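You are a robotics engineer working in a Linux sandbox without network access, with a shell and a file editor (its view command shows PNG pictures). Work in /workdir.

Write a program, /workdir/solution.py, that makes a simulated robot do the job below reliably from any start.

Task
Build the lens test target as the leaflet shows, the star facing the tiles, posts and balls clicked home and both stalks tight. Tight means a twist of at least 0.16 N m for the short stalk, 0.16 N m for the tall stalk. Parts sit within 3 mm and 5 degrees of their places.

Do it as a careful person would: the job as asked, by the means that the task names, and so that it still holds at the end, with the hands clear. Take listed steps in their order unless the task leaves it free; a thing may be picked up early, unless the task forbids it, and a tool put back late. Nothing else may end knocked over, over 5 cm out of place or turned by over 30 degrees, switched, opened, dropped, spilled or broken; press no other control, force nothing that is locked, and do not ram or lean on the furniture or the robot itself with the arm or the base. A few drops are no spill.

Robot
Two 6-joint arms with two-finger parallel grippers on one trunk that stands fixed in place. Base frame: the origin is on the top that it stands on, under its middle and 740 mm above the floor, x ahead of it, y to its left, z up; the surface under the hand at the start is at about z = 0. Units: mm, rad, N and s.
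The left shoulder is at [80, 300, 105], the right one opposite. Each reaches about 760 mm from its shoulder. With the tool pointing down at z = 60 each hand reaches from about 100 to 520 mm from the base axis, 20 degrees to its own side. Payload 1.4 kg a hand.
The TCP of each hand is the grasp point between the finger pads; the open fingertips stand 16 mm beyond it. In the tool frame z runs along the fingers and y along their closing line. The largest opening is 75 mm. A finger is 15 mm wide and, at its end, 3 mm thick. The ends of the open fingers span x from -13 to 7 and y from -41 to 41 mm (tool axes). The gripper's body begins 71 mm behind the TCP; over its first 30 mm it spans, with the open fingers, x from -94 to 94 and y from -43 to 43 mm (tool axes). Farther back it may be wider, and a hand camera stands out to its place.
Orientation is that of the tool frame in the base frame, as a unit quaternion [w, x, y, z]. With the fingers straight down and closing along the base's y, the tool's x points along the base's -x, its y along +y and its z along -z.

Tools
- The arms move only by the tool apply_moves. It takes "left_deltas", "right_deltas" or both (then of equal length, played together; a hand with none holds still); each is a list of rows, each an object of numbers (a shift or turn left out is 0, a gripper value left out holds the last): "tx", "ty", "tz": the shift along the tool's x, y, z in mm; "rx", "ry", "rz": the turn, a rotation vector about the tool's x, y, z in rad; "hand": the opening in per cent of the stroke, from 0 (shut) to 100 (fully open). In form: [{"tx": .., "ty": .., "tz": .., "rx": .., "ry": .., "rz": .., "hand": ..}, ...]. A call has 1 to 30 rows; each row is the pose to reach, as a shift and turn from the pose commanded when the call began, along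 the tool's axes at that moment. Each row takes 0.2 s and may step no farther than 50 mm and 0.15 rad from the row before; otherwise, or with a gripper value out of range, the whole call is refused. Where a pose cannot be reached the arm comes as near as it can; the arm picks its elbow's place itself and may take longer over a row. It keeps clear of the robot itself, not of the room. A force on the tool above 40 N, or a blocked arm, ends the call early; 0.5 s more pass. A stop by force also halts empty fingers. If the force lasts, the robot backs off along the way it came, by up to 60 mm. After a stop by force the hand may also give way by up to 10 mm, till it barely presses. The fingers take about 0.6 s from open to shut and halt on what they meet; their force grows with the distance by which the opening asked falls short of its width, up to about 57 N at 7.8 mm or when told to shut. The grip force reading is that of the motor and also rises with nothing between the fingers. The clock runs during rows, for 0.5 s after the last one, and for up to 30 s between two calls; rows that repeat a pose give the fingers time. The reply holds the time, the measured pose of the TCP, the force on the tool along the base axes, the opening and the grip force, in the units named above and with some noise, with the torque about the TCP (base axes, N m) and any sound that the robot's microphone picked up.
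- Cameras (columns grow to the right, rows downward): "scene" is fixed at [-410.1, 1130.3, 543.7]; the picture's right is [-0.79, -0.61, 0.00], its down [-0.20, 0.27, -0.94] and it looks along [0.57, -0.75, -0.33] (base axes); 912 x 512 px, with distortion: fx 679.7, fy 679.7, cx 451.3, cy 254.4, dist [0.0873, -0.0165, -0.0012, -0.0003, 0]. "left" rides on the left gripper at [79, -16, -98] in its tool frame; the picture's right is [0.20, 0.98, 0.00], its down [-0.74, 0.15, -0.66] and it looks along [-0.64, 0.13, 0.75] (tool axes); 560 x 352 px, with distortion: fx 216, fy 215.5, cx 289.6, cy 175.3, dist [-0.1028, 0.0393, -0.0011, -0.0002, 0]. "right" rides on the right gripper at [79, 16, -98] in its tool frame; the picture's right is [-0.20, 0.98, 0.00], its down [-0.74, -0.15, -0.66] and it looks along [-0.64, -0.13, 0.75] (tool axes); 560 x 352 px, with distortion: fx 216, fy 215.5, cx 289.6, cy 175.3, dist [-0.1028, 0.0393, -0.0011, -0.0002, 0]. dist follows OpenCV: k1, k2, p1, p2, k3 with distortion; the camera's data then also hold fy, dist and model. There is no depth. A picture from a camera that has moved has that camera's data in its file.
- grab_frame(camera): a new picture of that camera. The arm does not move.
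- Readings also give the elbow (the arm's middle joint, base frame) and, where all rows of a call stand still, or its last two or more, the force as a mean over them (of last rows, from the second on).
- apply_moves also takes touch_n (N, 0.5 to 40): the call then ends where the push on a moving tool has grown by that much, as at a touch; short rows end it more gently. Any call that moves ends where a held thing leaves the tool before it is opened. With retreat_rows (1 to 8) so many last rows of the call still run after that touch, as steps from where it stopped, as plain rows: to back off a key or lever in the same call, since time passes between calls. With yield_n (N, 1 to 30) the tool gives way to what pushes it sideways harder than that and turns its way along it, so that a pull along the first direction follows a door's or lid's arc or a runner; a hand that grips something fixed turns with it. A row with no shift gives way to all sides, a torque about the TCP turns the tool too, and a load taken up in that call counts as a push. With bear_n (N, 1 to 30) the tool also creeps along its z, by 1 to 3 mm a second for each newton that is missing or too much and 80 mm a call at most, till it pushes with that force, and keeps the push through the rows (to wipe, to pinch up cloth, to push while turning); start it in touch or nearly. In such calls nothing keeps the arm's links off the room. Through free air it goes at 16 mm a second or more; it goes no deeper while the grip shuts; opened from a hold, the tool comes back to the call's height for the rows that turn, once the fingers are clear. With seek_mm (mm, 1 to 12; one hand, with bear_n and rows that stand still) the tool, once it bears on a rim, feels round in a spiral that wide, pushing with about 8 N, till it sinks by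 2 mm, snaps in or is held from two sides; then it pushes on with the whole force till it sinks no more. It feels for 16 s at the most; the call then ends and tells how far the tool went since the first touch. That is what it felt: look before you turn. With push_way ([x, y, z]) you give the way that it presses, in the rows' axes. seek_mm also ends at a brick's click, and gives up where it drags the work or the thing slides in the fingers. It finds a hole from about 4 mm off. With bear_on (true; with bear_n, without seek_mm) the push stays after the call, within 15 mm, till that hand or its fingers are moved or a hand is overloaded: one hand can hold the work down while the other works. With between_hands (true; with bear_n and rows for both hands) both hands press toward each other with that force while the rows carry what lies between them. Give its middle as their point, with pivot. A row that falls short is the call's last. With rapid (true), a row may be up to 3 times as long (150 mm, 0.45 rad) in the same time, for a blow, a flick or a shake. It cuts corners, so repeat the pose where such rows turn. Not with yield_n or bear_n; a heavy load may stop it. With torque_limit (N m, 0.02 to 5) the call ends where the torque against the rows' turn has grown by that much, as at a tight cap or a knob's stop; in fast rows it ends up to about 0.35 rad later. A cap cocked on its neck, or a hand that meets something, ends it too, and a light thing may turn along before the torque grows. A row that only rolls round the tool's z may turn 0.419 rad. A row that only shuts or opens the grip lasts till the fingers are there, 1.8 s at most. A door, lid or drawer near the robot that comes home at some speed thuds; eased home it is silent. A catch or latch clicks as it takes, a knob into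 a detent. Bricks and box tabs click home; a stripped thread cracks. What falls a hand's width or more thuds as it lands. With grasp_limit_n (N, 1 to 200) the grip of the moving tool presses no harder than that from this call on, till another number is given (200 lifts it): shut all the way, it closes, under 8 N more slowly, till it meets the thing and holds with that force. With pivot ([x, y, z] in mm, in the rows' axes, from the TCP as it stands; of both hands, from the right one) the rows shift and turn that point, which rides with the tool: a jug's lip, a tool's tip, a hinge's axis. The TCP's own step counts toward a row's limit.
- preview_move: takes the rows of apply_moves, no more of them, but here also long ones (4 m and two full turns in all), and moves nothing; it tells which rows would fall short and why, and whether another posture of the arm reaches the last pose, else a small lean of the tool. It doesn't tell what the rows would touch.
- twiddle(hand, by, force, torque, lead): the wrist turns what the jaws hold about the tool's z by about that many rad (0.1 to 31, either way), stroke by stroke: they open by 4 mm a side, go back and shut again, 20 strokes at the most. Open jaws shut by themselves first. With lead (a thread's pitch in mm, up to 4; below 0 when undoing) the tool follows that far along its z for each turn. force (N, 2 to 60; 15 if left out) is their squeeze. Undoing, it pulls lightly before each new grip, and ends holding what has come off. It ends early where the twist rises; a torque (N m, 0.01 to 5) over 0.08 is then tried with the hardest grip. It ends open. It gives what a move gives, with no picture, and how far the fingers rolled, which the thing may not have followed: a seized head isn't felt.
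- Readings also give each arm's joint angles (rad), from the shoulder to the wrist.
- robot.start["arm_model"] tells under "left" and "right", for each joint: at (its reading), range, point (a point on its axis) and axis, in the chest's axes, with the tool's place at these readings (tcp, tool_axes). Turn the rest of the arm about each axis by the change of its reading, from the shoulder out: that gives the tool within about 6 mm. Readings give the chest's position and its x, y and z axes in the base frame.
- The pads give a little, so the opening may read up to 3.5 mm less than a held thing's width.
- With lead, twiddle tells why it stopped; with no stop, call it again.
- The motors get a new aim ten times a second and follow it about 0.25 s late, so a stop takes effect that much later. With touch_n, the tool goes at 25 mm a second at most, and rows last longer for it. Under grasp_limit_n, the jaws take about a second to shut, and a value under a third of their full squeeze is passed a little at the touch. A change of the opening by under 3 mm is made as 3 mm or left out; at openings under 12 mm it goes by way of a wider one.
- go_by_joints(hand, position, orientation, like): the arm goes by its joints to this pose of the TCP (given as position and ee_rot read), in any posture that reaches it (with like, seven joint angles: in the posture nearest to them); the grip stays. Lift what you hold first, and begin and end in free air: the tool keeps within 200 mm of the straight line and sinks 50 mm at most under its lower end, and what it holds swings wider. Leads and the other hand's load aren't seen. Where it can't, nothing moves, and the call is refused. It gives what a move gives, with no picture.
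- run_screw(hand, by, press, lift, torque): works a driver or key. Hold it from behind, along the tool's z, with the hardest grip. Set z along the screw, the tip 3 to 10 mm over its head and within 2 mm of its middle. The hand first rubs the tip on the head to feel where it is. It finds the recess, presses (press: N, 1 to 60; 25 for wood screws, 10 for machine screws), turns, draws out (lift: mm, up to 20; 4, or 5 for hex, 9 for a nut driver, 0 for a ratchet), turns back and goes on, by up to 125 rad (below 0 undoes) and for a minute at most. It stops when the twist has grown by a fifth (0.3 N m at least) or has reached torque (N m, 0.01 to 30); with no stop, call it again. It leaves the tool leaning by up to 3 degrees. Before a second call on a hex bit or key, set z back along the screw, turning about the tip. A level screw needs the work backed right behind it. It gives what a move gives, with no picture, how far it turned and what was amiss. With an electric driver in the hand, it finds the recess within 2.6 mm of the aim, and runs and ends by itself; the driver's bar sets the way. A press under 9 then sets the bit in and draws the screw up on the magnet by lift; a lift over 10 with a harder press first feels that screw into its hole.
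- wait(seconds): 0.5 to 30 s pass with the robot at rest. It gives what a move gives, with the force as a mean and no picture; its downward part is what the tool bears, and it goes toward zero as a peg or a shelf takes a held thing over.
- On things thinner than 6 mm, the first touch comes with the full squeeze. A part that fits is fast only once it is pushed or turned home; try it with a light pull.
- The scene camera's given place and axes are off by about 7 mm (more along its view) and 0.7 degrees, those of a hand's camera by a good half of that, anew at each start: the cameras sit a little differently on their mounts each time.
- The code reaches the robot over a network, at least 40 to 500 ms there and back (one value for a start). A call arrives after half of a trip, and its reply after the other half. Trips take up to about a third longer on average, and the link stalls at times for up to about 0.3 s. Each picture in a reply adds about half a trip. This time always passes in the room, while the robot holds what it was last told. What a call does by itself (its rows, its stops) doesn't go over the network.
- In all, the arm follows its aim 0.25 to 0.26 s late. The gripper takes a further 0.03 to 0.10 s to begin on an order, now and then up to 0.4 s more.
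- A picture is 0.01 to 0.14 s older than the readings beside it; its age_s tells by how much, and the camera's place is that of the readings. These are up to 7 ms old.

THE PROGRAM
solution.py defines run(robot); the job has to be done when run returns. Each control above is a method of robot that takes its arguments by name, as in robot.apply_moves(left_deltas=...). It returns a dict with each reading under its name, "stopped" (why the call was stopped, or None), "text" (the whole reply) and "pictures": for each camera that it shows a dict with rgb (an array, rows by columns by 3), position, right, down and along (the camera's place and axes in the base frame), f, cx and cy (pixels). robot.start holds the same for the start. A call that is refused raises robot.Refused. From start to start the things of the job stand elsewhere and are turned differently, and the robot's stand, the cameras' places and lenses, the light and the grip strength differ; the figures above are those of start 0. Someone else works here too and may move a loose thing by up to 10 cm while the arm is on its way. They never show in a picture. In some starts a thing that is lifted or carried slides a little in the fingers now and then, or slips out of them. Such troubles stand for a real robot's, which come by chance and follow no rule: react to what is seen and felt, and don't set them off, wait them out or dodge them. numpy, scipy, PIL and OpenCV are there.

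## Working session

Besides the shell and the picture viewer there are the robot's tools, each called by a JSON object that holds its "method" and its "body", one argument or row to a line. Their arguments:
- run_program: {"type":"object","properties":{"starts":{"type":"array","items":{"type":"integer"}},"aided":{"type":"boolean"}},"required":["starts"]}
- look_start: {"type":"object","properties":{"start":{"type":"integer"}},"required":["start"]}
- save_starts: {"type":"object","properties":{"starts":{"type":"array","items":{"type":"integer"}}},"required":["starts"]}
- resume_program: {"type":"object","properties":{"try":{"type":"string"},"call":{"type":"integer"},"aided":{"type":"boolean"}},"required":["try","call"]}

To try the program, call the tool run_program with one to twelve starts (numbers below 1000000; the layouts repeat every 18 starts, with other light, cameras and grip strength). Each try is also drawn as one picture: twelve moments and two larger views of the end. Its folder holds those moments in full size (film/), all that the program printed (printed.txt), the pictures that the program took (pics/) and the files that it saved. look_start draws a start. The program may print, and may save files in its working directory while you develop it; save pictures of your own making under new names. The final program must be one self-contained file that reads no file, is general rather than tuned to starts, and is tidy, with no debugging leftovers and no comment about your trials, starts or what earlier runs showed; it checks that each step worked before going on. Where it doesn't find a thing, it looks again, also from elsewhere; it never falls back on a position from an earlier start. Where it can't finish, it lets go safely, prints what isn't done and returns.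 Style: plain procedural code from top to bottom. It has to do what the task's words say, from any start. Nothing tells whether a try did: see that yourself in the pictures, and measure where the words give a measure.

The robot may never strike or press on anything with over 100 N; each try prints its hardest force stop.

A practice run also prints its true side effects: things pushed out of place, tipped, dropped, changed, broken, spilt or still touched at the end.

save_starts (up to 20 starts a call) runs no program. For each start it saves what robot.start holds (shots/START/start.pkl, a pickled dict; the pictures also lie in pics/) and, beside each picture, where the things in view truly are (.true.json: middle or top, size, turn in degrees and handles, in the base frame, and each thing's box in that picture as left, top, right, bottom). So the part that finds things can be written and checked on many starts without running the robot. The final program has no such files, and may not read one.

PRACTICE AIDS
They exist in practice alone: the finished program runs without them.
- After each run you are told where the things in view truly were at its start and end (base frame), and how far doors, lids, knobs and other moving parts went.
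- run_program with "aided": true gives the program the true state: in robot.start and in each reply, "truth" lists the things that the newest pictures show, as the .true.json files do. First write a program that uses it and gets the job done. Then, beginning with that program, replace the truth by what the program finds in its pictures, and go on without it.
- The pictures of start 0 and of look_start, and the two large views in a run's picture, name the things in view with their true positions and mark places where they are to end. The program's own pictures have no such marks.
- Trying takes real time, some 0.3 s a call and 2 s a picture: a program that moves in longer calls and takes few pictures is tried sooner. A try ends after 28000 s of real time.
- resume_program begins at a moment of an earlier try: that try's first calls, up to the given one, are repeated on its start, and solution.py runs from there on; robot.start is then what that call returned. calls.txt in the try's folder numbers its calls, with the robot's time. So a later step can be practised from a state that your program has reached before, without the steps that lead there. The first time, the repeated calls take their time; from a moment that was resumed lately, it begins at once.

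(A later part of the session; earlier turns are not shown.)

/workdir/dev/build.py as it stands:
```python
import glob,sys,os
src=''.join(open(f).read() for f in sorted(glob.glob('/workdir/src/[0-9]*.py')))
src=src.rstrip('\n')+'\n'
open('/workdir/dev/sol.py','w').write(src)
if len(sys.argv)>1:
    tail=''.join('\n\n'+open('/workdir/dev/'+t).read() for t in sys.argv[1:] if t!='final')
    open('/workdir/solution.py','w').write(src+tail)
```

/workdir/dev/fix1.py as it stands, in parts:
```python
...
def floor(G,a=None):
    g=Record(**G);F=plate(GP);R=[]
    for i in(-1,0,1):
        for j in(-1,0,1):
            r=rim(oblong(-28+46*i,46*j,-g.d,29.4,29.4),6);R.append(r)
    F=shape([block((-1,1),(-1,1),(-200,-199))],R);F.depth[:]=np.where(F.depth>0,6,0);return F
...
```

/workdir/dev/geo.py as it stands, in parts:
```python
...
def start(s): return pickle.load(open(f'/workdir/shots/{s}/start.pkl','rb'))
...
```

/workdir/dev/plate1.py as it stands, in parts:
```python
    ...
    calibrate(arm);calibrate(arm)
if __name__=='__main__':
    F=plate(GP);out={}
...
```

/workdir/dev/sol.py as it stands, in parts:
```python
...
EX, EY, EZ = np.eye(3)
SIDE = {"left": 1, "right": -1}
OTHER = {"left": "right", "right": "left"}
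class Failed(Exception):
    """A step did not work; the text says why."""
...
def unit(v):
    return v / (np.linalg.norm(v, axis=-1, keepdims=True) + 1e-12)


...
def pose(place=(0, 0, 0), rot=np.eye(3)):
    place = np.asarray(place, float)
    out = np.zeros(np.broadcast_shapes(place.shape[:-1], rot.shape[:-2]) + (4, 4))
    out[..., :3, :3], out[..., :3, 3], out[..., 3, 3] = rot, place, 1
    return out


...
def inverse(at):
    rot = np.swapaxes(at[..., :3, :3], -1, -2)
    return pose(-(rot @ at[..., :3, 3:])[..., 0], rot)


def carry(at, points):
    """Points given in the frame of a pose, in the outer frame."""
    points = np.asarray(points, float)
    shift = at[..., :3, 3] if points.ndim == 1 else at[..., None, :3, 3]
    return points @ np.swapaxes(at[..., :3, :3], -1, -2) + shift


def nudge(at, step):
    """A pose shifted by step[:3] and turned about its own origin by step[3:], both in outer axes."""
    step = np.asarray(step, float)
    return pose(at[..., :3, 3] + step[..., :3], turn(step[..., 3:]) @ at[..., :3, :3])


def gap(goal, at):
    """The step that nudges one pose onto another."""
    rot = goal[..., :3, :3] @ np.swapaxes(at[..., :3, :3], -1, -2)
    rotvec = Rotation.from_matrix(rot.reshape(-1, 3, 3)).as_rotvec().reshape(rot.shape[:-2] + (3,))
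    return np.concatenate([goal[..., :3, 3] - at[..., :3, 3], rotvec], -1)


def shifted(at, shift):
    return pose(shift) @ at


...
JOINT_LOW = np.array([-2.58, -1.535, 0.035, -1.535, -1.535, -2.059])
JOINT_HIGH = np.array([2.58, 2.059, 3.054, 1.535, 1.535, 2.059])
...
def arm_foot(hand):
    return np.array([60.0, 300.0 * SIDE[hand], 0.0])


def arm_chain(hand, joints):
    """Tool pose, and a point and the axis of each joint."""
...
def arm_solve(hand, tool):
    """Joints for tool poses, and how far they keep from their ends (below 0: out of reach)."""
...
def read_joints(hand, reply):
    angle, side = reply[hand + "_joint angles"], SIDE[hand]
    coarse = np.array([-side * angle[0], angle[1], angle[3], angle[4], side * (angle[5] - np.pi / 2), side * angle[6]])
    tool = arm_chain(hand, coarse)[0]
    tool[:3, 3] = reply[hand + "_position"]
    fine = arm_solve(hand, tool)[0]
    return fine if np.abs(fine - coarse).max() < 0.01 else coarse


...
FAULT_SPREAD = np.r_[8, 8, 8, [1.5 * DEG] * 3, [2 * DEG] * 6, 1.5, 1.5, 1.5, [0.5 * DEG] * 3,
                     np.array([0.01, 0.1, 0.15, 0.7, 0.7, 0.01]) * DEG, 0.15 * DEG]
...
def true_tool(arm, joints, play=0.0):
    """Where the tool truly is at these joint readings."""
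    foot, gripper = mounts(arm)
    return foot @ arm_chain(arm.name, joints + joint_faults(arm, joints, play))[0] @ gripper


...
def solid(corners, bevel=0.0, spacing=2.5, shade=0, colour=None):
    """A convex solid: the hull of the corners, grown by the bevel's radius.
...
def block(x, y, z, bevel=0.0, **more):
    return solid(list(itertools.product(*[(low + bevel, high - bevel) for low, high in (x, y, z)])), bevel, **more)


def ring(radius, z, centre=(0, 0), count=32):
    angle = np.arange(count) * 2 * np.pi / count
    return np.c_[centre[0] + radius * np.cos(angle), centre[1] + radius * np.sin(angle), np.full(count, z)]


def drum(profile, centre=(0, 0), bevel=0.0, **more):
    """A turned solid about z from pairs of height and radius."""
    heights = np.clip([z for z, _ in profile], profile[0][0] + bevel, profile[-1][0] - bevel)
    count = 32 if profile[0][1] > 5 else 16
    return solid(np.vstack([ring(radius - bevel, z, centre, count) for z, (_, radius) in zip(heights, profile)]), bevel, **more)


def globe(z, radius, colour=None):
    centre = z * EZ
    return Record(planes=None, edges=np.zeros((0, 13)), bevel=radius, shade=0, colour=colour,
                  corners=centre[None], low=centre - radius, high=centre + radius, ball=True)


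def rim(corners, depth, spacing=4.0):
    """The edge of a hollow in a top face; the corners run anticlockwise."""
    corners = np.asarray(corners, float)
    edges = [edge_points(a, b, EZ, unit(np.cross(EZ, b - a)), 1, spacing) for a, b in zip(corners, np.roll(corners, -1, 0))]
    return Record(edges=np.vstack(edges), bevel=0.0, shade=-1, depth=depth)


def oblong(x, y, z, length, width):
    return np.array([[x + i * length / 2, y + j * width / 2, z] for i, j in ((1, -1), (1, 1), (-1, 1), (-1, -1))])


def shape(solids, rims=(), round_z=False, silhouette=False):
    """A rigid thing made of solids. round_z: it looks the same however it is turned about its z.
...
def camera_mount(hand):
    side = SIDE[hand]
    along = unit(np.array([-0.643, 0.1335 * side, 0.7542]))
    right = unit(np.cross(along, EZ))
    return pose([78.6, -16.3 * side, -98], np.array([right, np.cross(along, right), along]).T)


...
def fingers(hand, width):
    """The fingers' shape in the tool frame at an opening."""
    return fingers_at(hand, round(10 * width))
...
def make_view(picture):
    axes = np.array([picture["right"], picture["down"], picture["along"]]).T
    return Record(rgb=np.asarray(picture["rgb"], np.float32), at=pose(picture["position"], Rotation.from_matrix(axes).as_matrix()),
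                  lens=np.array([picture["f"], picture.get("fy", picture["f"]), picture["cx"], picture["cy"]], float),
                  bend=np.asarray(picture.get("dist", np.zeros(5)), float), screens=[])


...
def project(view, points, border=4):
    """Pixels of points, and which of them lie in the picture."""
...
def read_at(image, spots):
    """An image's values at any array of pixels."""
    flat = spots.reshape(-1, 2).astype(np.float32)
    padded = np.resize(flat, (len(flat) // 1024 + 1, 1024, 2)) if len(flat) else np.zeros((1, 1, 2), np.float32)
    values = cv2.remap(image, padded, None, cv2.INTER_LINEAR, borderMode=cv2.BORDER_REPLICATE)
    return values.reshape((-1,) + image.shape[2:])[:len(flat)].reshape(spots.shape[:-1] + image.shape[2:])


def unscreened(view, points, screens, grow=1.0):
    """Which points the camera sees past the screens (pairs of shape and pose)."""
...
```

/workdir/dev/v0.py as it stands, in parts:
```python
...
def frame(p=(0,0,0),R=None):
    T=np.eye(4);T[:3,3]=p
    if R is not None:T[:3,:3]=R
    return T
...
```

View /tmp/a.png

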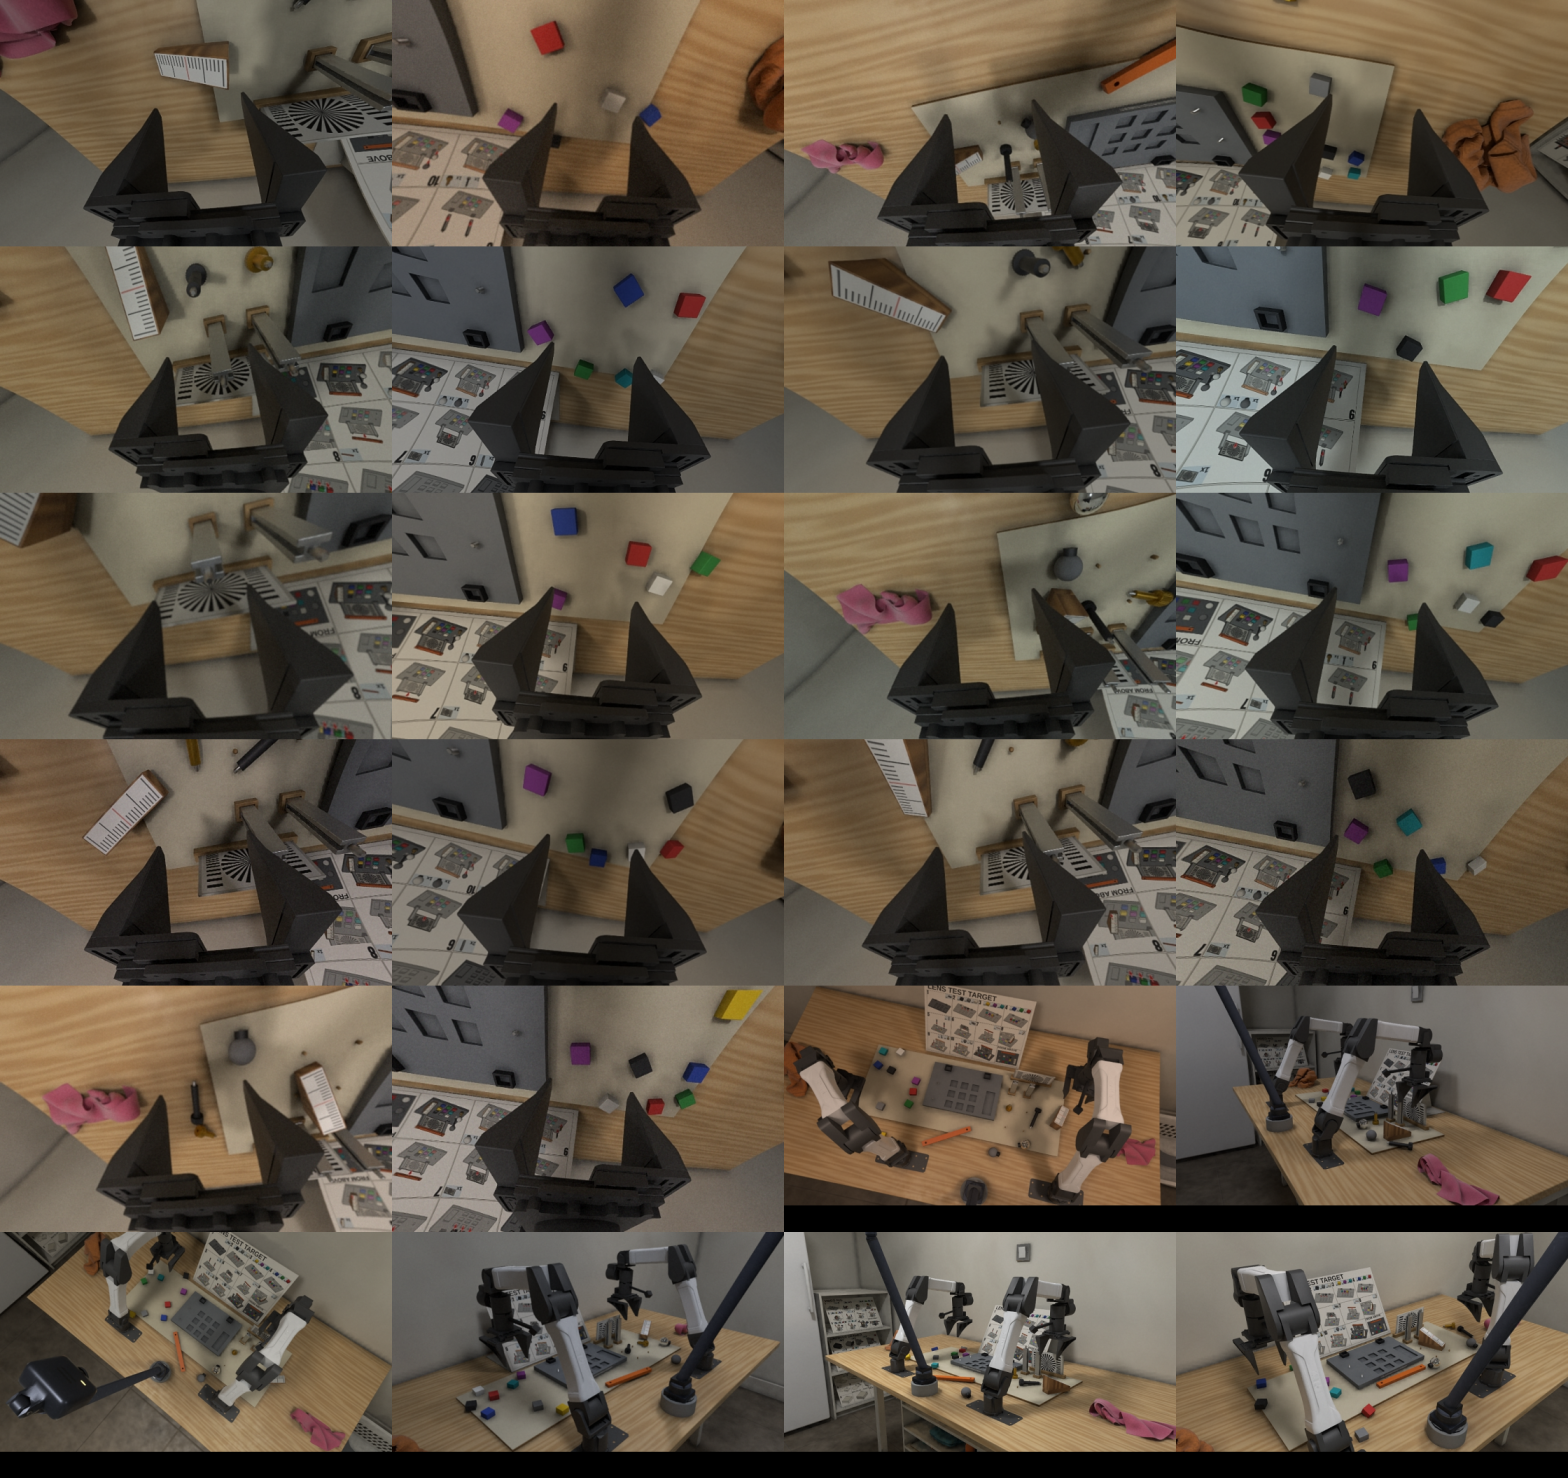

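```bash
cd /workdir; cat > src/32_parts.py <<'EOF'


# ---------------------------------------------------------------- the parts and their seats on the base

BASE_TOP, MAT_TOP, POCKET = 28.0, 8.0, 6.0
TILE_ROWS = (("black", "grey", "white"), ("yellow", "purple", "teal"), ("blue", "green", "red"))
TILE_PLACES = {colour: (18 - 46 * row, 46 * column - 46) for row, colours in enumerate(TILE_ROWS)
               for column, colour in enumerate(colours)}
SOCKETS = {"right": (80, -85), "left": (80, 85)}
STUDS = {"tall": (0.5, 114), "short": (-73, 114)}
STALK_HEIGHTS = {"tall": 80.0, "short": 45.0}
RAMP_PLACE = (-35, -114)
SOCKET_HEIGHT, STUD_HEIGHT, POST_HEIGHT, BALL_MIDDLE = 12.0, 10.0, 118.0, 26.4

BASE = shape([block((-100, 100), (-150, 150), (-16.3, 0), 0.4, spacing=6, shade=1)]
             + [block((x - 12.3, x + 12.3), (y - 14.4, y + 14.4), (0, SOCKET_HEIGHT), 0.5, spacing=4) for x, y in SOCKETS.values()]
             + [drum([(0, 2.8), (STUD_HEIGHT, 2.8)], place) for place in STUDS.values()],
             [rim(oblong(x, y, 0, 29.4, 29.4), POCKET) for x, y in TILE_PLACES.values()]
             + [rim(oblong(*RAMP_PLACE, 0, 101.3, 37.3), POCKET)]
             + [rim(oblong(x, y, SOCKET_HEIGHT, 16.9, 21), SOCKET_HEIGHT) for x, y in SOCKETS.values()])
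MAT = shape([block((-185, 135), (-420, 420), (-BASE_TOP, MAT_TOP - BASE_TOP), spacing=8)])
LEAFLET = shape([solid([(x + 0.28 * z, y, z - BASE_TOP) for x in (143, 260) for y in (-205, 205) for z in (0, 285)], spacing=500)])
TABLE = shape([block((-2000, 2000), (-2000, 2000), (-500, 0), spacing=5000)])
POST_HOLDER = shape([block((-14, 14), (-15.5, 15.5), (0, 11.5), 0.4)])
CHART_HOLDER = shape([block((-7.5, 7.5), (-87.5, 87.5), (0, 14), 0.4, spacing=5)])

TILE = shape([block((-13.95, 13.95), (-13.95, 13.95), (0, 17.9), 0.8)])
POST = shape([block(x, (-9.9, 9.9), (0, POST_HEIGHT), 0.4, spacing=4) for x in ((2.65, 8), (-8, -2.65))]
             + [block((-3, 3), (-4.8, 4.8), (0, POST_HEIGHT - 0.1), spacing=8),
                drum([(POST_HEIGHT - 1, 3), (129.3, 3), (130.8, 1.8)])])
CHART = shape([block((-2, 2), (-79, 79), (0, 102), 0.4, spacing=3)])
RAIL = shape([block((-10, 10), (-100, 100), (0, 12), 0.5, spacing=3)], [rim(ring(3.7, 12, (0, y), 16), 12) for y in (-85, 85)])
RAMP = shape([solid([(x, y, z) for y in (-17.9, 17.9) for x, z in ((-50, 0), (50, 0), (50, 67.8), (-50, 12.3))], spacing=3)])
STALKS = {kind: shape([drum([(0, 12.8), (14, 12.8)], bevel=0.5), drum([(13, 6.45), (top, 6.45)]),
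                       drum([(top - 1, 3), (top + 7.7, 3), (top + 8.9, 2)])], round_z=True)
          for kind, top in STALK_HEIGHTS.items()}
BALL = shape([globe(BALL_MIDDLE, 18.95), drum([(0, 9), (14, 9)])], round_z=True)
EOF
cat > src/55_clearance.py <<'EOF'


# ---------------------------------------------------------------- keeping clear

def finger_spheres():
    spheres = []
    for z in (14, 8, 1, -6, -13, -22, -32, -43, -54, -65):
        back, outer = 0.884 * z - 19.8, np.interp(z, (-54, -12, 15), (25.2, 7.5, 2.7))
        for x in np.linspace(6, back, 2 + int(-back / 14)):
            spheres += [(x, y, z, np.interp(z, (-50, 0), (3.5, 1))) for y in (0, outer)]
    return np.array(spheres)


FINGER_SPHERES = finger_spheres()
BODY_SPHERES = np.array([(x, y, z, 11) for x in (-1, -22, -44, -66, -85) for y in (-36, -18, 0, 18, 36) for z in (-75,)]
                        + [(x, y, -90, 14) for x in (-14, -76) for y in (-32, 0, 32)]
                        + [(-44, 0, z, 36) for z in (-110, -140, -170)]
                        + [(x, 0, z, 15) for x, z in ((0, -130), (22, -125), (44, -118), (62, -112))], float)
PEDESTAL = shape([drum([(0, 45), (135, 45)]), block((-40, 40), (-105, 105), (0, 6), spacing=500)])
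POLE = shape([drum([(0, 52), (75, 52)]), solid(np.vstack([ring(30, 70, count=8), ring(30, 900, (-120, 0), 8)]), spacing=500)])


def hand_spheres(hand, width, load=None):
    """Rows of centre and radius that cover the gripper and its load (a shape and its pose), in the tool frame."""
    finger = FINGER_SPHERES + [0, width / 2, 0, 0]
    spheres = [finger, finger * [1, -1, 1, 1], BODY_SPHERES, [(84, -16 * SIDE[hand], -105, 24)]]
    return np.vstack(spheres + ([] if load is None else [part_spheres(*load)]))


def part_spheres(form, at):
    cells = np.unique(np.floor(form.point / 9 + 0.01), axis=0, return_index=True)[1]
    spheres = np.vstack([np.c_[form.point, form.bevel][cells]] + [np.r_[s.corners[0], s.bevel] for s in form.solids if s.ball])
    return np.c_[carry(at, spheres[:, :3]), spheres[:, 3]]


LINK_RADII = np.array([44, 44, 48, 48, 38, 38, 38, 40])


def link_centres(hand, joints):
    points = arm_chain(hand, joints)[1]
    shares = np.array([[0.6, 0.4, 0, 0], [0.3, 0.7, 0, 0], [0, 1, 0, 0], [0, 0.8, 0.2, 0], [0, 0.6, 0.4, 0],
                       [0, 0.4, 0.6, 0], [0, 0.2, 0.8, 0], [0, 0, 1, 0]])
    return shares @ points[..., 1:5, :]


def distances(form, points, far):
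    """How far points in a shape's frame lie outside it, up to far."""
    result = np.full(len(points), float(far))
    near = np.flatnonzero(((points > form.low - far) & (points < form.high + far)).all(1))
    for piece in form.solids if len(near) else ():
        close = near[((points[near] > piece.low - far) & (points[near] < piece.high + far)).all(1)]
        if piece.ball:
            outside = np.linalg.norm(points[close] - piece.corners[0], axis=1) - piece.bevel
        else:
            outside = (points[close] @ piece.planes[:, :3].T + piece.planes[:, 3]).max(1)
        result[close] = np.minimum(result[close], outside)
    return result


def room(centres, radii, obstacles, enough=25):
    """The least gap between each set of spheres and the obstacles (pairs of shape and pose), up to enough."""
    flat, far = centres.reshape(-1, 3), enough + radii.max()
    least = np.full(len(flat), float(far))
    middle = (flat.min(0) + flat.max(0)) / 2
    spread = np.linalg.norm(flat.max(0) - middle)
    for form, at in obstacles:
        if np.linalg.norm(carry(at, form.centre) - middle) < spread + form.radius + far:
            least = np.minimum(least, distances(form, carry(inverse(at), flat), far))
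    return np.minimum((least.reshape(centres.shape[:-1]) - radii).min(-1), enough)


def arm_room(arm, joints, spheres, obstacles):
    """The least gap that the arm and the spheres on its tool keep from the obstacles and from the upper arm."""
    tool, points, _ = arm_chain(arm.name, joints)
    upper = unit(points[..., 2:3, :] - points[..., 1:2, :])
    away = carry(tool, spheres[:, :3]) - points[..., 1:2, :]
    away -= upper * np.clip((away * upper).sum(-1, keepdims=True), 0, 264)
    own = (np.linalg.norm(away, axis=-1) - spheres[:, 3] - 45).min(-1)
    hand = room(carry(true_tool(arm, joints), spheres[:, :3]), spheres[:, 3], obstacles)
    return np.minimum(np.minimum(own, hand), room(link_centres(arm.name, joints), LINK_RADII, obstacles))


def arm_shape(arm):
    """An arm as an obstacle and screen."""
    tool = true_tool(arm, arm.joints, arm.play)
    hand = np.array([(-44, 0, -160, 45), (-44, 0, -100, 70), (-25, 0, -40, 62), (30, 0, -122, 25), (82, 0, -105, 38), (0, 0, 0, 45)])
    centres = np.vstack([link_centres(arm.name, arm.joints), carry(tool, hand[:, :3])])
    return shape([globe(centre, radius) for centre, radius in zip(centres, np.r_[LINK_RADII, hand[:, 3]])]), np.eye(4)


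def obstacles_for(world, arm, without=None):
    things = [(part.form, part.at) for part in world.parts if part.at is not None and part is not without]
    return world.fixtures + things + [arm_shape(world.arms[OTHER[arm.name]])]
EOF
python3 - <<'EOF'
p='/workdir/src/20_solids.py';s=open(p).read()
s=s.replace('''def globe(z, radius, colour=None):
    centre = z * EZ
''','''def globe(centre, radius, colour=None):
''')
open(p,'w').write(s)
p='/workdir/src/32_parts.py';s=open(p).read()
s=s.replace("globe(BALL_MIDDLE, 18.95)","globe(BALL_MIDDLE * EZ, 18.95)");open(p,'w').write(s)
EOF
cat > src/60_motion.py <<'EOF'


# ---------------------------------------------------------------- moving

ROW_KEYS = ("tx", "ty", "tz", "rx", "ry", "rz")
STROKE = 75.0
PLAY = 0.002


def take_up_play(arm, first_joint):
    arm.play = float(np.clip(arm.play + (first_joint - arm.joints[0]) / PLAY, -1, 1))


def note(world, reply):
    """Keeps the readings of a reply."""
    for arm in world.arms.values():
        joints = read_joints(arm.name, reply)
        take_up_play(arm, joints[0])
        arm.joints, arm.width, arm.force = joints, reply[arm.name + "_width"], np.array(reply[arm.name + "_force"])
    return reply


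def tool_now(arm):
    return true_tool(arm, arm.joints, arm.play)


def send(world, arm, path, opening=None, **options):
    """One call that takes the arm through rows of joints."""
    local = inverse(arm_chain(arm.name, arm.joints)[0]) @ arm_chain(arm.name, np.asarray(path))[0]
    rows = [dict(zip(ROW_KEYS, step.tolist())) for step in gap(local, np.eye(4))]
    if opening is not None:
        rows = [dict(row, hand=float(np.clip(100 * opening / STROKE, 0, 100))) for row in rows]
    return note(world, world.robot.apply_moves(**{arm.name + "_deltas": rows}, **options))


def spaced(arm, curve, pace):
    """Rows along a dense curve of joints that start and end gently; pace is the longest step in mm."""
    tools = arm_chain(arm.name, curve)[0]
    steps = gap(tools[1:], tools[:-1])
    effort = np.max([np.linalg.norm(steps[:, :3], axis=1) / pace, np.linalg.norm(steps[:, 3:], axis=1) / 0.135,
                     np.abs(np.diff(curve, axis=0)).max(1) / 0.2], 0)
    done = np.r_[0, np.cumsum(effort + 1e-9)]
    count = int(np.ceil(done[-1])) + (2 if done[-1] > 1 else 0)
    strides = np.minimum(1, 0.45 * np.minimum(np.arange(count) + 1, count - np.arange(count)))
    while strides.sum() < done[-1] and count > 1:
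        strides = np.insert(strides, count // 2, 1)
    marks = np.cumsum(strides) / strides.sum() * done[-1]
    return np.stack([np.interp(marks, done, column) for column in curve.T], -1)


def follow(world, arm, curve, opening=None, pace=42):
    """Follows a curve of joints through free air."""
    rows = spaced(arm, curve, pace)
    for part in np.array_split(rows, 1 + (len(rows) - 1) // 22):
        reply = send(world, arm, part, opening)
        miss = gap(arm_chain(arm.name, part[-1])[0], arm_chain(arm.name, arm.joints)[0])
        if reply["stopped"] or np.linalg.norm(miss[:3]) > 20 or np.linalg.norm(miss[3:]) > 0.15:
            raise Failed(f"the {arm.name} arm was held up ({reply['stopped'] or 'it fell short'})")


def bezier(corners, count):
    share = np.linspace(0, 1, count)[:, None]
    return np.hstack([(1 - share) ** 3, 3 * share * (1 - share) ** 2, 3 * share ** 2 * (1 - share), share ** 3]) @ corners
EOF
cd dev; python3 build.py; cat > surv0.py <<'EOF'
from sol import *
np.set_printoptions(precision=2,suppress=True,linewidth=170)
import cv2
from geo import start,sheet
h='right';arm=Record(name=h,fault=np.zeros(25),mount=camera_mount(h));rng=np.random.default_rng(0)
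Q=np.round(np.c_[rng.uniform(-1.9,1.9,30000),rng.uniform(-.9,.5,30000),rng.uniform(1.2,2.5,30000),rng.uniform(.7,1.45,30000),rng.uniform(-.9,.9,30000),rng.uniform(-1.95,1.95,30000)],1)
Q[:,3]=np.minimum(Q[:,3],1.4);Q[:,5]=np.clip(Q[:,5],-1.9,1.9)
S=hand_spheres(h,75);T=arm_chain(h,Q)[0];P=carry(T,S[:,:3])
ok=((P[...,2]-S[:,3]).min(1)>175)&((P[...,0]+S[:,3]-.28*P[...,2]).max(1)<430)&((P[...,1]+S[:,3]).max(1)<110)&((P[...,0]-S[:,3]).min(1)>-120)
Q=Q[ok];Q=Q[arm_room(arm,Q,S,[(POLE,np.eye(4))])>24][:5000];print(len(Q))
v=make_view(start(0)['pictures'][h]);g=np.array([(x,y,10) for x in range(-20,570,30) for y in range(-760,140,30)],float)
g=g[(np.hypot(g[:,0]-60,g[:,1]+300)>80)&(np.hypot(g[:,0],g[:,1])>70)&(np.hypot(g[:,0]-60,g[:,1]+300)<680)]
wt=np.where((g[:,0]>130)&(g[:,1]>-700),1,.5)*np.where(g[:,1]>0,.5,1)
W=[];D=[]
for q in Q:
    arm.joints=q;arm.play=0;t=arm_chain(h,q)[0];v.at=t@arm.mount;seen=project(v,g,12)[1]
    links=shape([globe(c,r) for c,r in zip(link_centres(h,q),LINK_RADII)])
    seen[seen]=unscreened(v,g[seen],[(fingers(h,20),t),(PEDESTAL,pose(arm_foot(h))),(links,np.eye(4))],3)
    d=v.at[:3,3]-g;r=np.linalg.norm(d,axis=1);W.append(seen*np.minimum(1,(330/r)**2)*(d[:,2]/r));D.append(d/r[:,None])
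W=np.array(W);D=np.array(D);ch=[]
def gains(ch):
    c=W[ch].sum(0) if ch else 0*wt;nov=np.ones_like(W)
    for k in ch: nov*=1-.7*(W[k]>0)*np.exp(-((D-D[k])**2).sum(-1)/.15)
    return ((np.sqrt(c+W*nov+.02)-np.sqrt(c+.02))*wt).sum(1)
for i in range(10): ch.append(int(gains(ch).argmax()))
for it in range(20): ch=ch[1:];ch.append(int(gains(ch).argmax()))
for k in sorted(ch,key=lambda k:Q[k,5]): print(Q[k].tolist(),(arm_chain(h,Q[k])[0]@arm.mount)[:3,2:].T.round(2).tolist())
n=(W[ch]>.15).sum(0)
for x in range(550,-30,-60): print(x,''.join(str(min(9,n[i])) if len(i:=np.flatnonzero((g[:,0]==x)&(g[:,1]==y))) and (i:=i[0])>=0 else ' ' for y in range(110,-761,-30)))
EOF
time python3 surv0.py
```

```text
5000
[-0.6, -0.7, 2.1, 1.4, 0.5, -1.9] [[-0.08, -0.11, -0.99], [265.52, -283.17, 349.96]]
[-1.0, 0.3, 1.3, 1.4, 0.5, -1.9] [[-0.22, 0.09, -0.97], [391.17, -575.29, 337.76]]
[-0.4, 0.1, 1.4, 1.0, -0.5, -1.9] [[-0.37, -0.78, -0.51], [492.71, -412.98, 327.97]]
[-0.1, 0.0, 1.6, 1.3, 0.3, -1.8] [[-0.09, -0.34, -0.94], [405.62, -203.31, 330.27]]
[0.2, 0.2, 1.5, 1.3, 0.6, -1.6] [[0.01, -0.1, -0.99], [376.8, -93.63, 333.65]]
[-1.7, 0.2, 1.6, 1.4, 0.9, -1.6] [[0.22, 0.18, -0.96], [144.07, -657.11, 344.55]]
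[0.7, -0.6, 2.0, 1.3, 0.4, -0.6] [[0.69, 0.4, -0.6], [42.58, -180.34, 289.68]]
[-0.7, -0.7, 2.1, 1.3, -0.5, 0.9] [[0.64, -0.53, -0.57], [21.21, -408.71, 285.8]]
[0.0, -0.4, 2.2, 1.1, -0.8, 1.9] [[0.16, -0.09, -0.98], [261.2, -433.5, 323.14]]
[1.6, -0.0, 1.8, 1.4, -0.8, 1.9] [[0.09, -0.14, -0.99], [184.84, -1.85, 335.83]]
550 111111111234333454444455664432
490 112222334435688777666666665542
430 222322343447766677776555566554
370 322322554566767776756545566554
310 333444566666676667786454466553
250 444445566776667555546653445554
190 444344555677767455544436435444
130 3433345456667  776444434332323
70 222222244555     5344333322222
10 11    223333    12322222211101
real	0m19.531s
user	0m18.110s
sys	0m1.858s
```

```bash
cd /workdir; cat >> src/60_motion.py <<'EOF'


def within_range(joints):
    return np.clip(joints, JOINT_LOW + 0.05, JOINT_HIGH - 0.05)


def raised(arm, joints, height):
    return within_range(arm_solve(arm.name, shifted(arm_chain(arm.name, joints)[0], height * EZ))[0])


def route(world, arm, start, goal, spheres, obstacles):
    """A curve of joints that keeps well clear, but for its ends, or None."""
    first, last = arm_room(arm, np.array([start, goal]), spheres, obstacles)
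    bends = [(0, 0, 0.33), (50, 50, 0.2), (90, 90, 0), (160, 160, 0.1), (160, 40, 0), (40, 160, 0), (260, 260, 0)]
    best, best_spare = None, -6.0
    for attempt in range(70):
        rise, fall, share = bends[attempt % len(bends)]
        middle = np.array([raised(arm, start + share * (goal - start), rise), raised(arm, goal + share * (start - goal), fall)])
        if attempt >= len(bends):
            middle += world.dice.normal(size=(2, 6)) * [0.3, 0.3, 0.3, 0.5, 0.5, 0.6] * (0.3 + attempt / 60)
        curve = bezier(np.vstack([start, within_range(middle), goal]), 200)
        rows = spaced(arm, curve, 14)
        ways = np.cumsum(np.linalg.norm(np.diff(arm_chain(arm.name, np.vstack([start, rows]))[0][:, :3, 3], axis=0), axis=1))
        wanted = np.minimum(16, np.minimum(first + 0.2 * ways, last + 0.2 * (ways[-1] - ways)) - 1.5)
        gaps = arm_room(arm, rows, spheres, obstacles)
        spare = (gaps - wanted).min()
        if spare > best_spare and gaps.min() > min(first, last, 5) - 2 and np.abs(curve[:, 4]).max() < 1.4:
            best, best_spare = curve, spare
        if best_spare >= 0:
            break
    return best


def travel(world, arm, goal, opening=None):
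    """Takes an arm, with what it holds, to these joints round all known things."""
    load = arm.load and (arm.load.form, arm.grasp)
    spheres = np.vstack([hand_spheres(arm.name, width, load) for width in {arm.width, opening or arm.width}])
    curve = route(world, arm, arm.joints, goal, spheres, obstacles_for(world, arm))
    if curve is None:
        raise Failed(f"there is no clear way for the {arm.name} arm")
    follow(world, arm, curve, opening, 34 if arm.load else 42)
EOF
cat > src/70_survey.py <<'EOF'


# ---------------------------------------------------------------- looking round

# Joints of the right arm (the left mirrors them) from which its camera sees all of its side of the table.
LOOKOUTS = np.array([[0.7, -0.6, 2.0, 1.3, 0.4, -0.6], [0.2, 0.2, 1.5, 1.3, 0.6, -1.6], [-0.1, 0.0, 1.6, 1.3, 0.3, -1.8],
                     [-0.6, -0.7, 2.1, 1.4, 0.5, -1.9], [-0.4, 0.1, 1.4, 1.0, -0.5, -1.9], [-1.0, 0.3, 1.3, 1.4, 0.5, -1.9],
                     [-1.7, 0.2, 1.6, 1.4, 0.9, -1.6], [-0.7, -0.7, 2.1, 1.3, -0.5, 0.9], [1.6, 0.0, 1.8, 1.4, -0.8, 1.9],
                     [0.0, -0.4, 2.2, 1.1, -0.8, 1.9]])
PARKED = np.array([-1.2, -0.6, 2.0, 1.2, 0.0, 0.0])
UNSEEN = shape([block((-300, 900), (-900, 900), (0, 145), spacing=5000),
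                solid([(x + 0.28 * z, y, z) for x in (435, 900) for y in (-900, 900) for z in (0, 330)], spacing=5000)])


def mirrored(hand, joints):
    return joints * np.array([-SIDE[hand], 1, 1, 1, -SIDE[hand], -SIDE[hand]])


def aim_view(arm, view):
    """Sets a hand camera's view where the arm's calibration puts it."""
    tool = true_tool(arm, view.joints, view.play)
    view.at = tool @ arm.mount
    view.screens = [(fingers(arm.name, view.width), tool)] + view.blockers


def snap(world, arm):
    view = make_view(world.robot.grab_frame(camera=arm.name)["pictures"][arm.name])
    view.hand, view.joints, view.play, view.width = arm.name, arm.joints, arm.play, arm.width
    links = shape([globe(centre, radius) for centre, radius in zip(link_centres(arm.name, arm.joints), LINK_RADII)])
    view.blockers = [(links, np.eye(4)), arm_shape(world.arms[OTHER[arm.name]])] + world.trunk
    aim_view(arm, view)
    return view


def park(world, arm):
    if np.abs(arm.joints - mirrored(arm.name, PARKED)).max() > 0.1:
        travel(world, arm, mirrored(arm.name, PARKED))


def tour(world, arm):
    """Pictures from all the lookouts of one arm."""
    park(world, world.arms[OTHER[arm.name]])
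    views = []
    for number, joints in enumerate(LOOKOUTS):
        travel(world, arm, mirrored(arm.name, joints), 35 if number % 3 == 0 else 13)
        views.append(snap(world, arm))
    return views


def new_world(robot):
    trunk = [(POLE, np.eye(4))] + [(PEDESTAL, pose(arm_foot(hand))) for hand in SIDE]
    arms = {hand: Record(name=hand, fault=np.zeros(len(FAULT_SPREAD)), mount=camera_mount(hand), sightings=[], load=None,
                         grasp=None, joints=read_joints(hand, robot.start), play=0.0) for hand in SIDE}
    world = Record(robot=robot, arms=arms, trunk=trunk, fixtures=trunk + [(UNSEEN, np.eye(4))], parts=[],
                   dice=np.random.default_rng(1))
    note(world, robot.start)
    return world


def rise(world):
    """Leans both arms back, which lifts the hands straight off whatever they stand over."""
    for arm in world.arms.values():
        lean = np.clip(arm.joints[1] + 0.6, 0, 0.4) * np.eye(6)[1]
        follow(world, arm, np.linspace(arm.joints, arm.joints - lean, 20))
EOF
python3 - <<'EOF'
p='/workdir/src/40_vision.py';s=open(p).read()
s=s.replace('np.asarray(picture["rgb"], np.float32)','np.asarray(picture["rgb"], np.uint8)')
s=s.replace("    return values.reshape((-1,) + image.shape[2:])[:len(flat)].reshape(spots.shape[:-1] + image.shape[2:])","    return values.reshape((-1,) + image.shape[2:])[:len(flat)].reshape(spots.shape[:-1] + image.shape[2:]).astype(np.float32)")
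open(p,'w').write(s)
EOF
cat > dev/t_survey.py <<'EOF'
def run(robot):
    import pickle,time
    world=new_world(robot);t=time.time();rise(world)
    views=tour(world,world.arms['left'])+tour(world,world.arms['right']);park(world,world.arms['right'])
    r=robot.grab_frame(camera='scene')
    world.robot=None
    for v in views: v.screens=[]
    pickle.dump((world,views,r),open('survey.pkl','wb'))
EOF
cd dev; python3 build.py t_survey.py; cat > fake.py <<'EOF'
from sol import *
from geo import start
class Fake:
    """kinematic stand-in"""
    class Refused(Exception): pass
    def __init__(s,n): s.start=start(n);s.q={h:read_joints(h,s.start) for h in SIDE};s.w={h:75. for h in SIDE};s.rows=0;s.calls=0
    def reply(s):
        r=dict(stopped=None,text='')
        for h in SIDE:
            q=s.q[h];k=SIDE[h];r[h+'_joint angles']=[-k*q[0],q[1],0,q[2],q[3],k*q[4]+np.pi/2,k*q[5]];r[h+'_position']=arm_chain(h,q)[0][:3,3];r[h+'_width']=s.w[h];r[h+'_force']=[0,0,0]
        return r
    def apply_moves(s,**k):
        for h in SIDE:
            T=last=arm_chain(h,s.q[h])[0];rows=k.get(h+'_deltas',[]);assert len(rows)<=30
            for r in rows:
                N=T@nudge(np.eye(4),[r[x] for x in ROW_KEYS]);g=gap(N,last);assert np.linalg.norm(g[:3])<50 and np.linalg.norm(g[3:])<.15,g
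                last=N;s.q[h]=arm_solve(h,N)[0];s.w[h]=r.get('hand',s.w[h]/.75)*.75;s.rows+=1
        s.calls+=1;return s.reply()
    def grab_frame(s,camera): return s.start
if __name__=='__main__':
    import time
    for n in(0,2,3):
        f=Fake(n);t=time.time();w=new_world(f);rise(w);tour(w,w.arms['left']);tour(w,w.arms['right']);park(w,w.arms['right']);print(f.rows,f.calls,time.time()-t)
EOF
python3 fake.py
```

```text
386 31 3.9861655235290527
383 31 3.662841796875
390 32 4.067636966705322
```

{"method": "run_program", "body": {
  "starts": [0,1,4,5,6,7]
}}

```text
start 0: the program ran to its end; ended at 103 s after 52 calls; force stops 0; side effects: none; picture: runs/007_start0/film.png
truly, at the start (base frame, mm): target base middle [380.0, 130.0, 24.0], turned -90.0 degrees; white tile middle [458.0, 528.0, 17.0], turned 34.0 degrees; grey tile middle [237.0, 502.0, 17.0], turned 172.0 degrees; black tile middle [396.0, 419.0, 17.0], turned 46.0 degrees; teal tile middle [342.0, 393.0, 17.0], turned -1.0 degrees; purple tile middle [479.0, 346.0, 17.0], turned 67.0 degrees; yellow tile middle [182.0, 414.0, 13.0], turned 172.0 degrees; red tile middle [507.0, 429.0, 17.0], turned -47.0 degrees; green tile middle [395.0, 366.0, 17.0], turned 35.0 degrees; blue tile middle [240.0, 277.0, 17.0], turned -86.0 degrees; star chart middle [482.0, -140.0, 59.0], turned -90.0 degrees; orange rail middle [209.0, 82.0, 14.0], turned 92.0 degrees; focus ramp middle [387.0, -313.0, 40.0], turned -5.0 degrees; grooved post middle [420.0, -70.0, 74.0], turned -90.0 degrees; grooved post middle [420.0, -135.0, 74.0], turned -90.0 degrees; mirror ball middle [81.0, -147.0, 17.0], turned -100.0 degrees
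truly, at the end (base frame, mm): target base middle [380.0, 130.0, 24.0], turned -90.0 degrees; white tile middle [458.0, 528.0, 17.0], turned 34.0 degrees; grey tile middle [237.0, 502.0, 17.0], turned 172.0 degrees; black tile middle [396.0, 419.0, 17.0], turned 46.0 degrees; teal tile middle [342.0, 393.0, 17.0], turned -1.0 degrees; purple tile middle [479.0, 346.0, 17.0], turned 67.0 degrees; yellow tile middle [182.0, 414.0, 13.0], turned 172.0 degrees; red tile middle [507.0, 429.0, 17.0], turned -47.0 degrees; green tile middle [395.0, 366.0, 17.0], turned 35.0 degrees; blue tile middle [240.0, 277.0, 17.0], turned -86.0 degrees; star chart middle [482.0, -140.0, 59.0], turned -90.0 degrees; orange rail middle [209.0, 82.0, 14.0], turned 92.0 degrees; focus ramp middle [387.0, -313.0, 40.0], turned -5.0 degrees; grooved post middle [420.0, -70.0, 74.0], turned -90.0 degrees; grooved post middle [420.0, -135.0, 74.0], turned -90.0 degrees; short stalk middle [344.0, -96.0, 18.0], turned -26.0 degrees

start 1: the program ran to its end; ended at 109 s after 52 calls; force stops 0; side effects: none; picture: runs/007_start1/film.png
truly, at the start (base frame, mm): target base middle [380.0, -20.0, 24.0], turned -90.0 degrees; white tile middle [421.0, 333.0, 17.0], turned 170.0 degrees; grey tile middle [229.0, 356.0, 17.0], turned 113.0 degrees; black tile middle [525.0, 250.0, 14.0], turned 174.0 degrees; teal tile middle [261.0, 168.0, 17.0], turned -76.0 degrees; purple tile middle [486.0, 181.0, 17.0], turned 60.0 degrees; yellow tile middle [265.0, 224.0, 17.0], turned -94.0 degrees; red tile middle [354.0, 236.0, 17.0], turned -151.0 degrees; green tile middle [201.0, 152.0, 17.0], turned 133.0 degrees; blue tile middle [438.0, 406.0, 15.0], turned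 47.0 degrees; star chart middle [482.0, -290.0, 59.0], turned -90.0 degrees; orange rail middle [219.0, -100.0, 14.0], turned -88.0 degrees; focus ramp middle [341.0, -393.0, 42.0], turned 104.0 degrees; grooved post middle [420.0, -220.0, 74.0], turned -90.0 degrees; grooved post middle [420.0, -286.0, 74.0], turned -87.0 degrees; short stalk middle [345.0, -220.0, 35.0], turned -90.0 degrees
truly, at the end (base frame, mm): target base middle [380.0, -20.0, 24.0], turned -90.0 degrees; white tile middle [421.0, 333.0, 17.0], turned 170.0 degrees; grey tile middle [229.0, 356.0, 17.0], turned 113.0 degrees; black tile middle [525.0, 250.0, 14.0], turned 174.0 degrees; teal tile middle [261.0, 168.0, 17.0], turned -76.0 degrees; purple tile middle [486.0, 181.0, 17.0], turned 60.0 degrees; yellow tile middle [265.0, 224.0, 17.0], turned -94.0 degrees; red tile middle [354.0, 236.0, 17.0], turned -151.0 degrees; green tile middle [201.0, 152.0, 17.0], turned 133.0 degrees; blue tile middle [438.0, 406.0, 15.0], turned 47.0 degrees; star chart middle [482.0, -290.0, 59.0], turned -90.0 degrees; orange rail middle [219.0, -100.0, 14.0], turned -88.0 degrees; focus ramp middle [341.0, -393.0, 42.0], turned 104.0 degrees; short stalk middle [345.0, -220.0, 35.0], turned -90.0 degrees; mirror ball middle [295.0, -215.0, 25.0], turned -117.0 degrees; tall stalk middle [316.0, -334.0, 18.0], turned 166.0 degrees

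start 4: the program ran to its end; ended at 126 s after 52 calls; force stops 0; side effects: none; picture: runs/007_start4/film.png
truly, at the start (base frame, mm): target base middle [380.0, -20.0, 24.0], turned -90.0 degrees; white tile middle [473.0, 329.0, 17.0], turned 73.0 degrees; grey tile middle [244.0, 323.0, 17.0], turned 18.0 degrees; black tile middle [381.0, 389.0, 17.0], turned -51.0 degrees; teal tile middle [298.0, 182.0, 17.0], turned 48.0 degrees; purple tile middle [451.0, 180.0, 17.0], turned -73.0 degrees; yellow tile middle [179.0, 296.0, 13.0], turned 132.0 degrees; red tile middle [526.0, 243.0, 14.0], turned 36.0 degrees; green tile middle [401.0, 312.0, 17.0], turned 48.0 degrees; blue tile middle [387.0, 217.0, 17.0], turned -107.0 degrees; star chart middle [482.0, -290.0, 59.0], turned -90.0 degrees; orange rail middle [124.0, 23.0, 6.0], turned -87.0 degrees; focus ramp middle [335.0, -365.0, 42.0], turned -90.0 degrees; grooved post middle [420.0, -220.0, 74.0], turned -90.0 degrees; grooved post middle [420.0, -284.0, 74.0], turned -87.0 degrees; short stalk middle [345.0, -220.0, 35.0], turned -90.0 degrees
truly, at the end (base frame, mm): target base middle [380.0, -20.0, 24.0], turned -90.0 degrees; white tile middle [473.0, 329.0, 17.0], turned 73.0 degrees; grey tile middle [244.0, 323.0, 17.0], turned 18.0 degrees; black tile middle [381.0, 389.0, 17.0], turned -51.0 degrees; teal tile middle [298.0, 182.0, 17.0], turned 48.0 degrees; purple tile middle [451.0, 180.0, 17.0], turned -73.0 degrees; yellow tile middle [179.0, 296.0, 13.0], turned 132.0 degrees; red tile middle [526.0, 243.0, 14.0], turned 36.0 degrees; green tile middle [401.0, 312.0, 17.0], turned 48.0 degrees; blue tile middle [387.0, 217.0, 17.0], turned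 -107.0 degrees; star chart middle [482.0, -290.0, 59.0], turned -90.0 degrees; orange rail middle [124.0, 23.0, 6.0], turned -87.0 degrees; focus ramp middle [335.0, -365.0, 42.0], turned -90.0 degrees; grooved post middle [420.0, -220.0, 74.0], turned -90.0 degrees; grooved post middle [420.0, -285.0, 74.0], turned -87.0 degrees; short stalk middle [345.0, -220.0, 35.0], turned -90.0 degrees

start 5: the program ran to its end; ended at 112 s after 52 calls; force stops 0; side effects: none; picture: runs/007_start5/film.png
truly, at the start (base frame, mm): target base middle [380.0, 30.0, 24.0], turned -90.0 degrees; white tile middle [505.0, 424.0, 17.0], turned -108.0 degrees; grey tile middle [223.0, 254.0, 17.0], turned -27.0 degrees; black tile middle [238.0, 174.0, 17.0], turned 178.0 degrees; teal tile middle [513.0, 369.0, 17.0], turned 149.0 degrees; purple tile middle [443.0, 213.0, 17.0], turned -59.0 degrees; yellow tile middle [290.0, 255.0, 17.0], turned 170.0 degrees; red tile middle [363.0, 416.0, 17.0], turned 8.0 degrees; green tile middle [506.0, 288.0, 17.0], turned -105.0 degrees; blue tile middle [361.0, 329.0, 17.0], turned -133.0 degrees; star chart middle [482.0, -240.0, 59.0], turned -90.0 degrees; focus ramp middle [343.0, -325.0, 42.0], turned 88.0 degrees; grooved post middle [420.0, -170.0, 74.0], turned -90.0 degrees; grooved post middle [420.0, -235.0, 74.0], turned -90.0 degrees; short stalk middle [345.0, -170.0, 35.0], turned -90.0 degrees; mirror ball middle [275.0, -183.0, 25.0], turned 77.0 degrees
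truly, at the end (base frame, mm): target base middle [380.0, 30.0, 24.0], turned -90.0 degrees; white tile middle [505.0, 424.0, 17.0], turned -108.0 degrees; teal tile middle [513.0, 369.0, 17.0], turned 149.0 degrees; purple tile middle [443.0, 213.0, 17.0], turned -59.0 degrees; yellow tile middle [290.0, 255.0, 17.0], turned 170.0 degrees; red tile middle [363.0, 416.0, 17.0], turned 8.0 degrees; green tile middle [506.0, 288.0, 17.0], turned -105.0 degrees; blue tile middle [361.0, 329.0, 17.0], turned -133.0 degrees; star chart middle [482.0, -240.0, 59.0], turned -90.0 degrees; focus ramp middle [343.0, -325.0, 42.0], turned 88.0 degrees; grooved post middle [420.0, -170.0, 74.0], turned -90.0 degrees; grooved post middle [420.0, -235.0, 74.0], turned -90.0 degrees; short stalk middle [345.0, -170.0, 35.0], turned -90.0 degrees; mirror ball middle [275.0, -183.0, 25.0], turned 77.0 degrees; tall stalk middle [303.0, -392.0, 14.0], turned -59.0 degrees; grey ball middle [249.0, -294.0, 25.0], turned -4.0 degrees

start 6: the program ran to its end; ended at 107 s after 52 calls; force stops 0; side effects: none; picture: runs/007_start6/film.png
truly, at the start (base frame, mm): target base middle [380.0, 30.0, 24.0], turned -90.0 degrees; white tile middle [364.0, 223.0, 17.0], turned -95.0 degrees; grey tile middle [252.0, 386.0, 17.0], turned -82.0 degrees; black tile middle [394.0, 370.0, 17.0], turned -167.0 degrees; teal tile middle [240.0, 240.0, 17.0], turned -98.0 degrees; purple tile middle [457.0, 217.0, 17.0], turned -83.0 degrees; yellow tile middle [184.0, 375.0, 14.0], turned -142.0 degrees; red tile middle [444.0, 368.0, 17.0], turned -47.0 degrees; green tile middle [481.0, 304.0, 17.0], turned -10.0 degrees; blue tile middle [499.0, 416.0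, 17.0], turned -23.0 degrees; star chart middle [482.0, -240.0, 59.0], turned -90.0 degrees; orange rail middle [172.0, -29.0, 11.0], turned 101.0 degrees; focus ramp middle [361.0, -395.0, 42.0], turned 133.0 degrees; grooved post middle [420.0, -170.0, 74.0], turned -90.0 degrees; grooved post middle [420.0, -235.0, 74.0], turned -90.0 degrees; short stalk middle [339.0, -192.0, 18.0], turned -31.0 degrees
truly, at the end (base frame, mm): target base middle [380.0, 30.0, 24.0], turned -90.0 degrees; white tile middle [364.0, 223.0, 17.0], turned -95.0 degrees; grey tile middle [252.0, 386.0, 17.0], turned -82.0 degrees; black tile middle [394.0, 370.0, 17.0], turned -167.0 degrees; teal tile middle [240.0, 240.0, 17.0], turned -98.0 degrees; purple tile middle [457.0, 217.0, 17.0], turned -83.0 degrees; yellow tile middle [184.0, 375.0, 14.0], turned -142.0 degrees; red tile middle [444.0, 368.0, 17.0], turned -47.0 degrees; green tile middle [481.0, 304.0, 17.0], turned -10.0 degrees; blue tile middle [499.0, 416.0, 17.0], turned -23.0 degrees; star chart middle [482.0, -240.0, 59.0], turned -90.0 degrees; orange rail middle [172.0, -29.0, 11.0], turned 101.0 degrees; focus ramp middle [361.0, -395.0, 42.0], turned 133.0 degrees; grooved post middle [420.0, -170.0, 74.0], turned -90.0 degrees; grooved post middle [420.0, -235.0, 74.0], turned -90.0 degrees; short stalk middle [339.0, -192.0, 18.0], turned -31.0 degrees

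start 7: the program ran to its end; ended at 120 s after 52 calls; force stops 0; side effects: none; picture: runs/007_start7/film.png
truly, at the start (base frame, mm): target base middle [330.0, 80.0, 24.0], turned -90.0 degrees; grey tile middle [270.0, 480.0, 17.0], turned 96.0 degrees; black tile middle [436.0, 349.0, 17.0], turned 162.0 degrees; teal tile middle [246.0, 265.0, 17.0], turned -151.0 degrees; purple tile middle [375.0, 285.0, 17.0], turned -100.0 degrees; yellow tile middle [204.0, 397.0, 17.0], turned 23.0 degrees; red tile middle [331.0, 442.0, 17.0], turned 179.0 degrees; green tile middle [344.0, 378.0, 17.0], turned 27.0 degrees; blue tile middle [300.0, 285.0, 17.0], turned -79.0 degrees; star chart middle [432.0, -190.0, 59.0], turned -90.0 degrees; orange rail middle [151.0, 69.0, 14.0], turned 126.0 degrees; focus ramp middle [266.0, -301.0, 42.0], turned -80.0 degrees; grooved post middle [370.0, -120.0, 74.0], turned -90.0 degrees; grooved post middle [370.0, -185.0, 74.0], turned -90.0 degrees; short stalk middle [267.0, -123.0, 18.0], turned 135.0 degrees; mirror ball middle [21.0, -131.0, 17.0], turned 163.0 degrees
truly, at the end (base frame, mm): target base middle [330.0, 80.0, 24.0], turned -90.0 degrees; grey tile middle [270.0, 480.0, 17.0], turned 96.0 degrees; black tile middle [436.0, 349.0, 17.0], turned 162.0 degrees; teal tile middle [246.0, 265.0, 17.0], turned -151.0 degrees; purple tile middle [375.0, 285.0, 17.0], turned -100.0 degrees; yellow tile middle [204.0, 397.0, 17.0], turned 23.0 degrees; red tile middle [331.0, 442.0, 17.0], turned 179.0 degrees; green tile middle [344.0, 378.0, 17.0], turned 27.0 degrees; blue tile middle [300.0, 285.0, 17.0], turned -79.0 degrees; orange rail middle [151.0, 69.0, 14.0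], turned 126.0 degrees; focus ramp middle [266.0, -301.0, 42.0], turned -80.0 degrees; grooved post middle [370.0, -185.0, 74.0], turned -90.0 degrees; short stalk middle [267.0, -123.0, 18.0], turned 135.0 degrees; mirror ball middle [21.0, -131.0, 17.0], turned 163.0 degrees; tall stalk middle [277.0, -248.0, 18.0], turned -97.0 degrees; grey ball middle [151.0, -68.0, 25.0], turned 173.0 degrees
```

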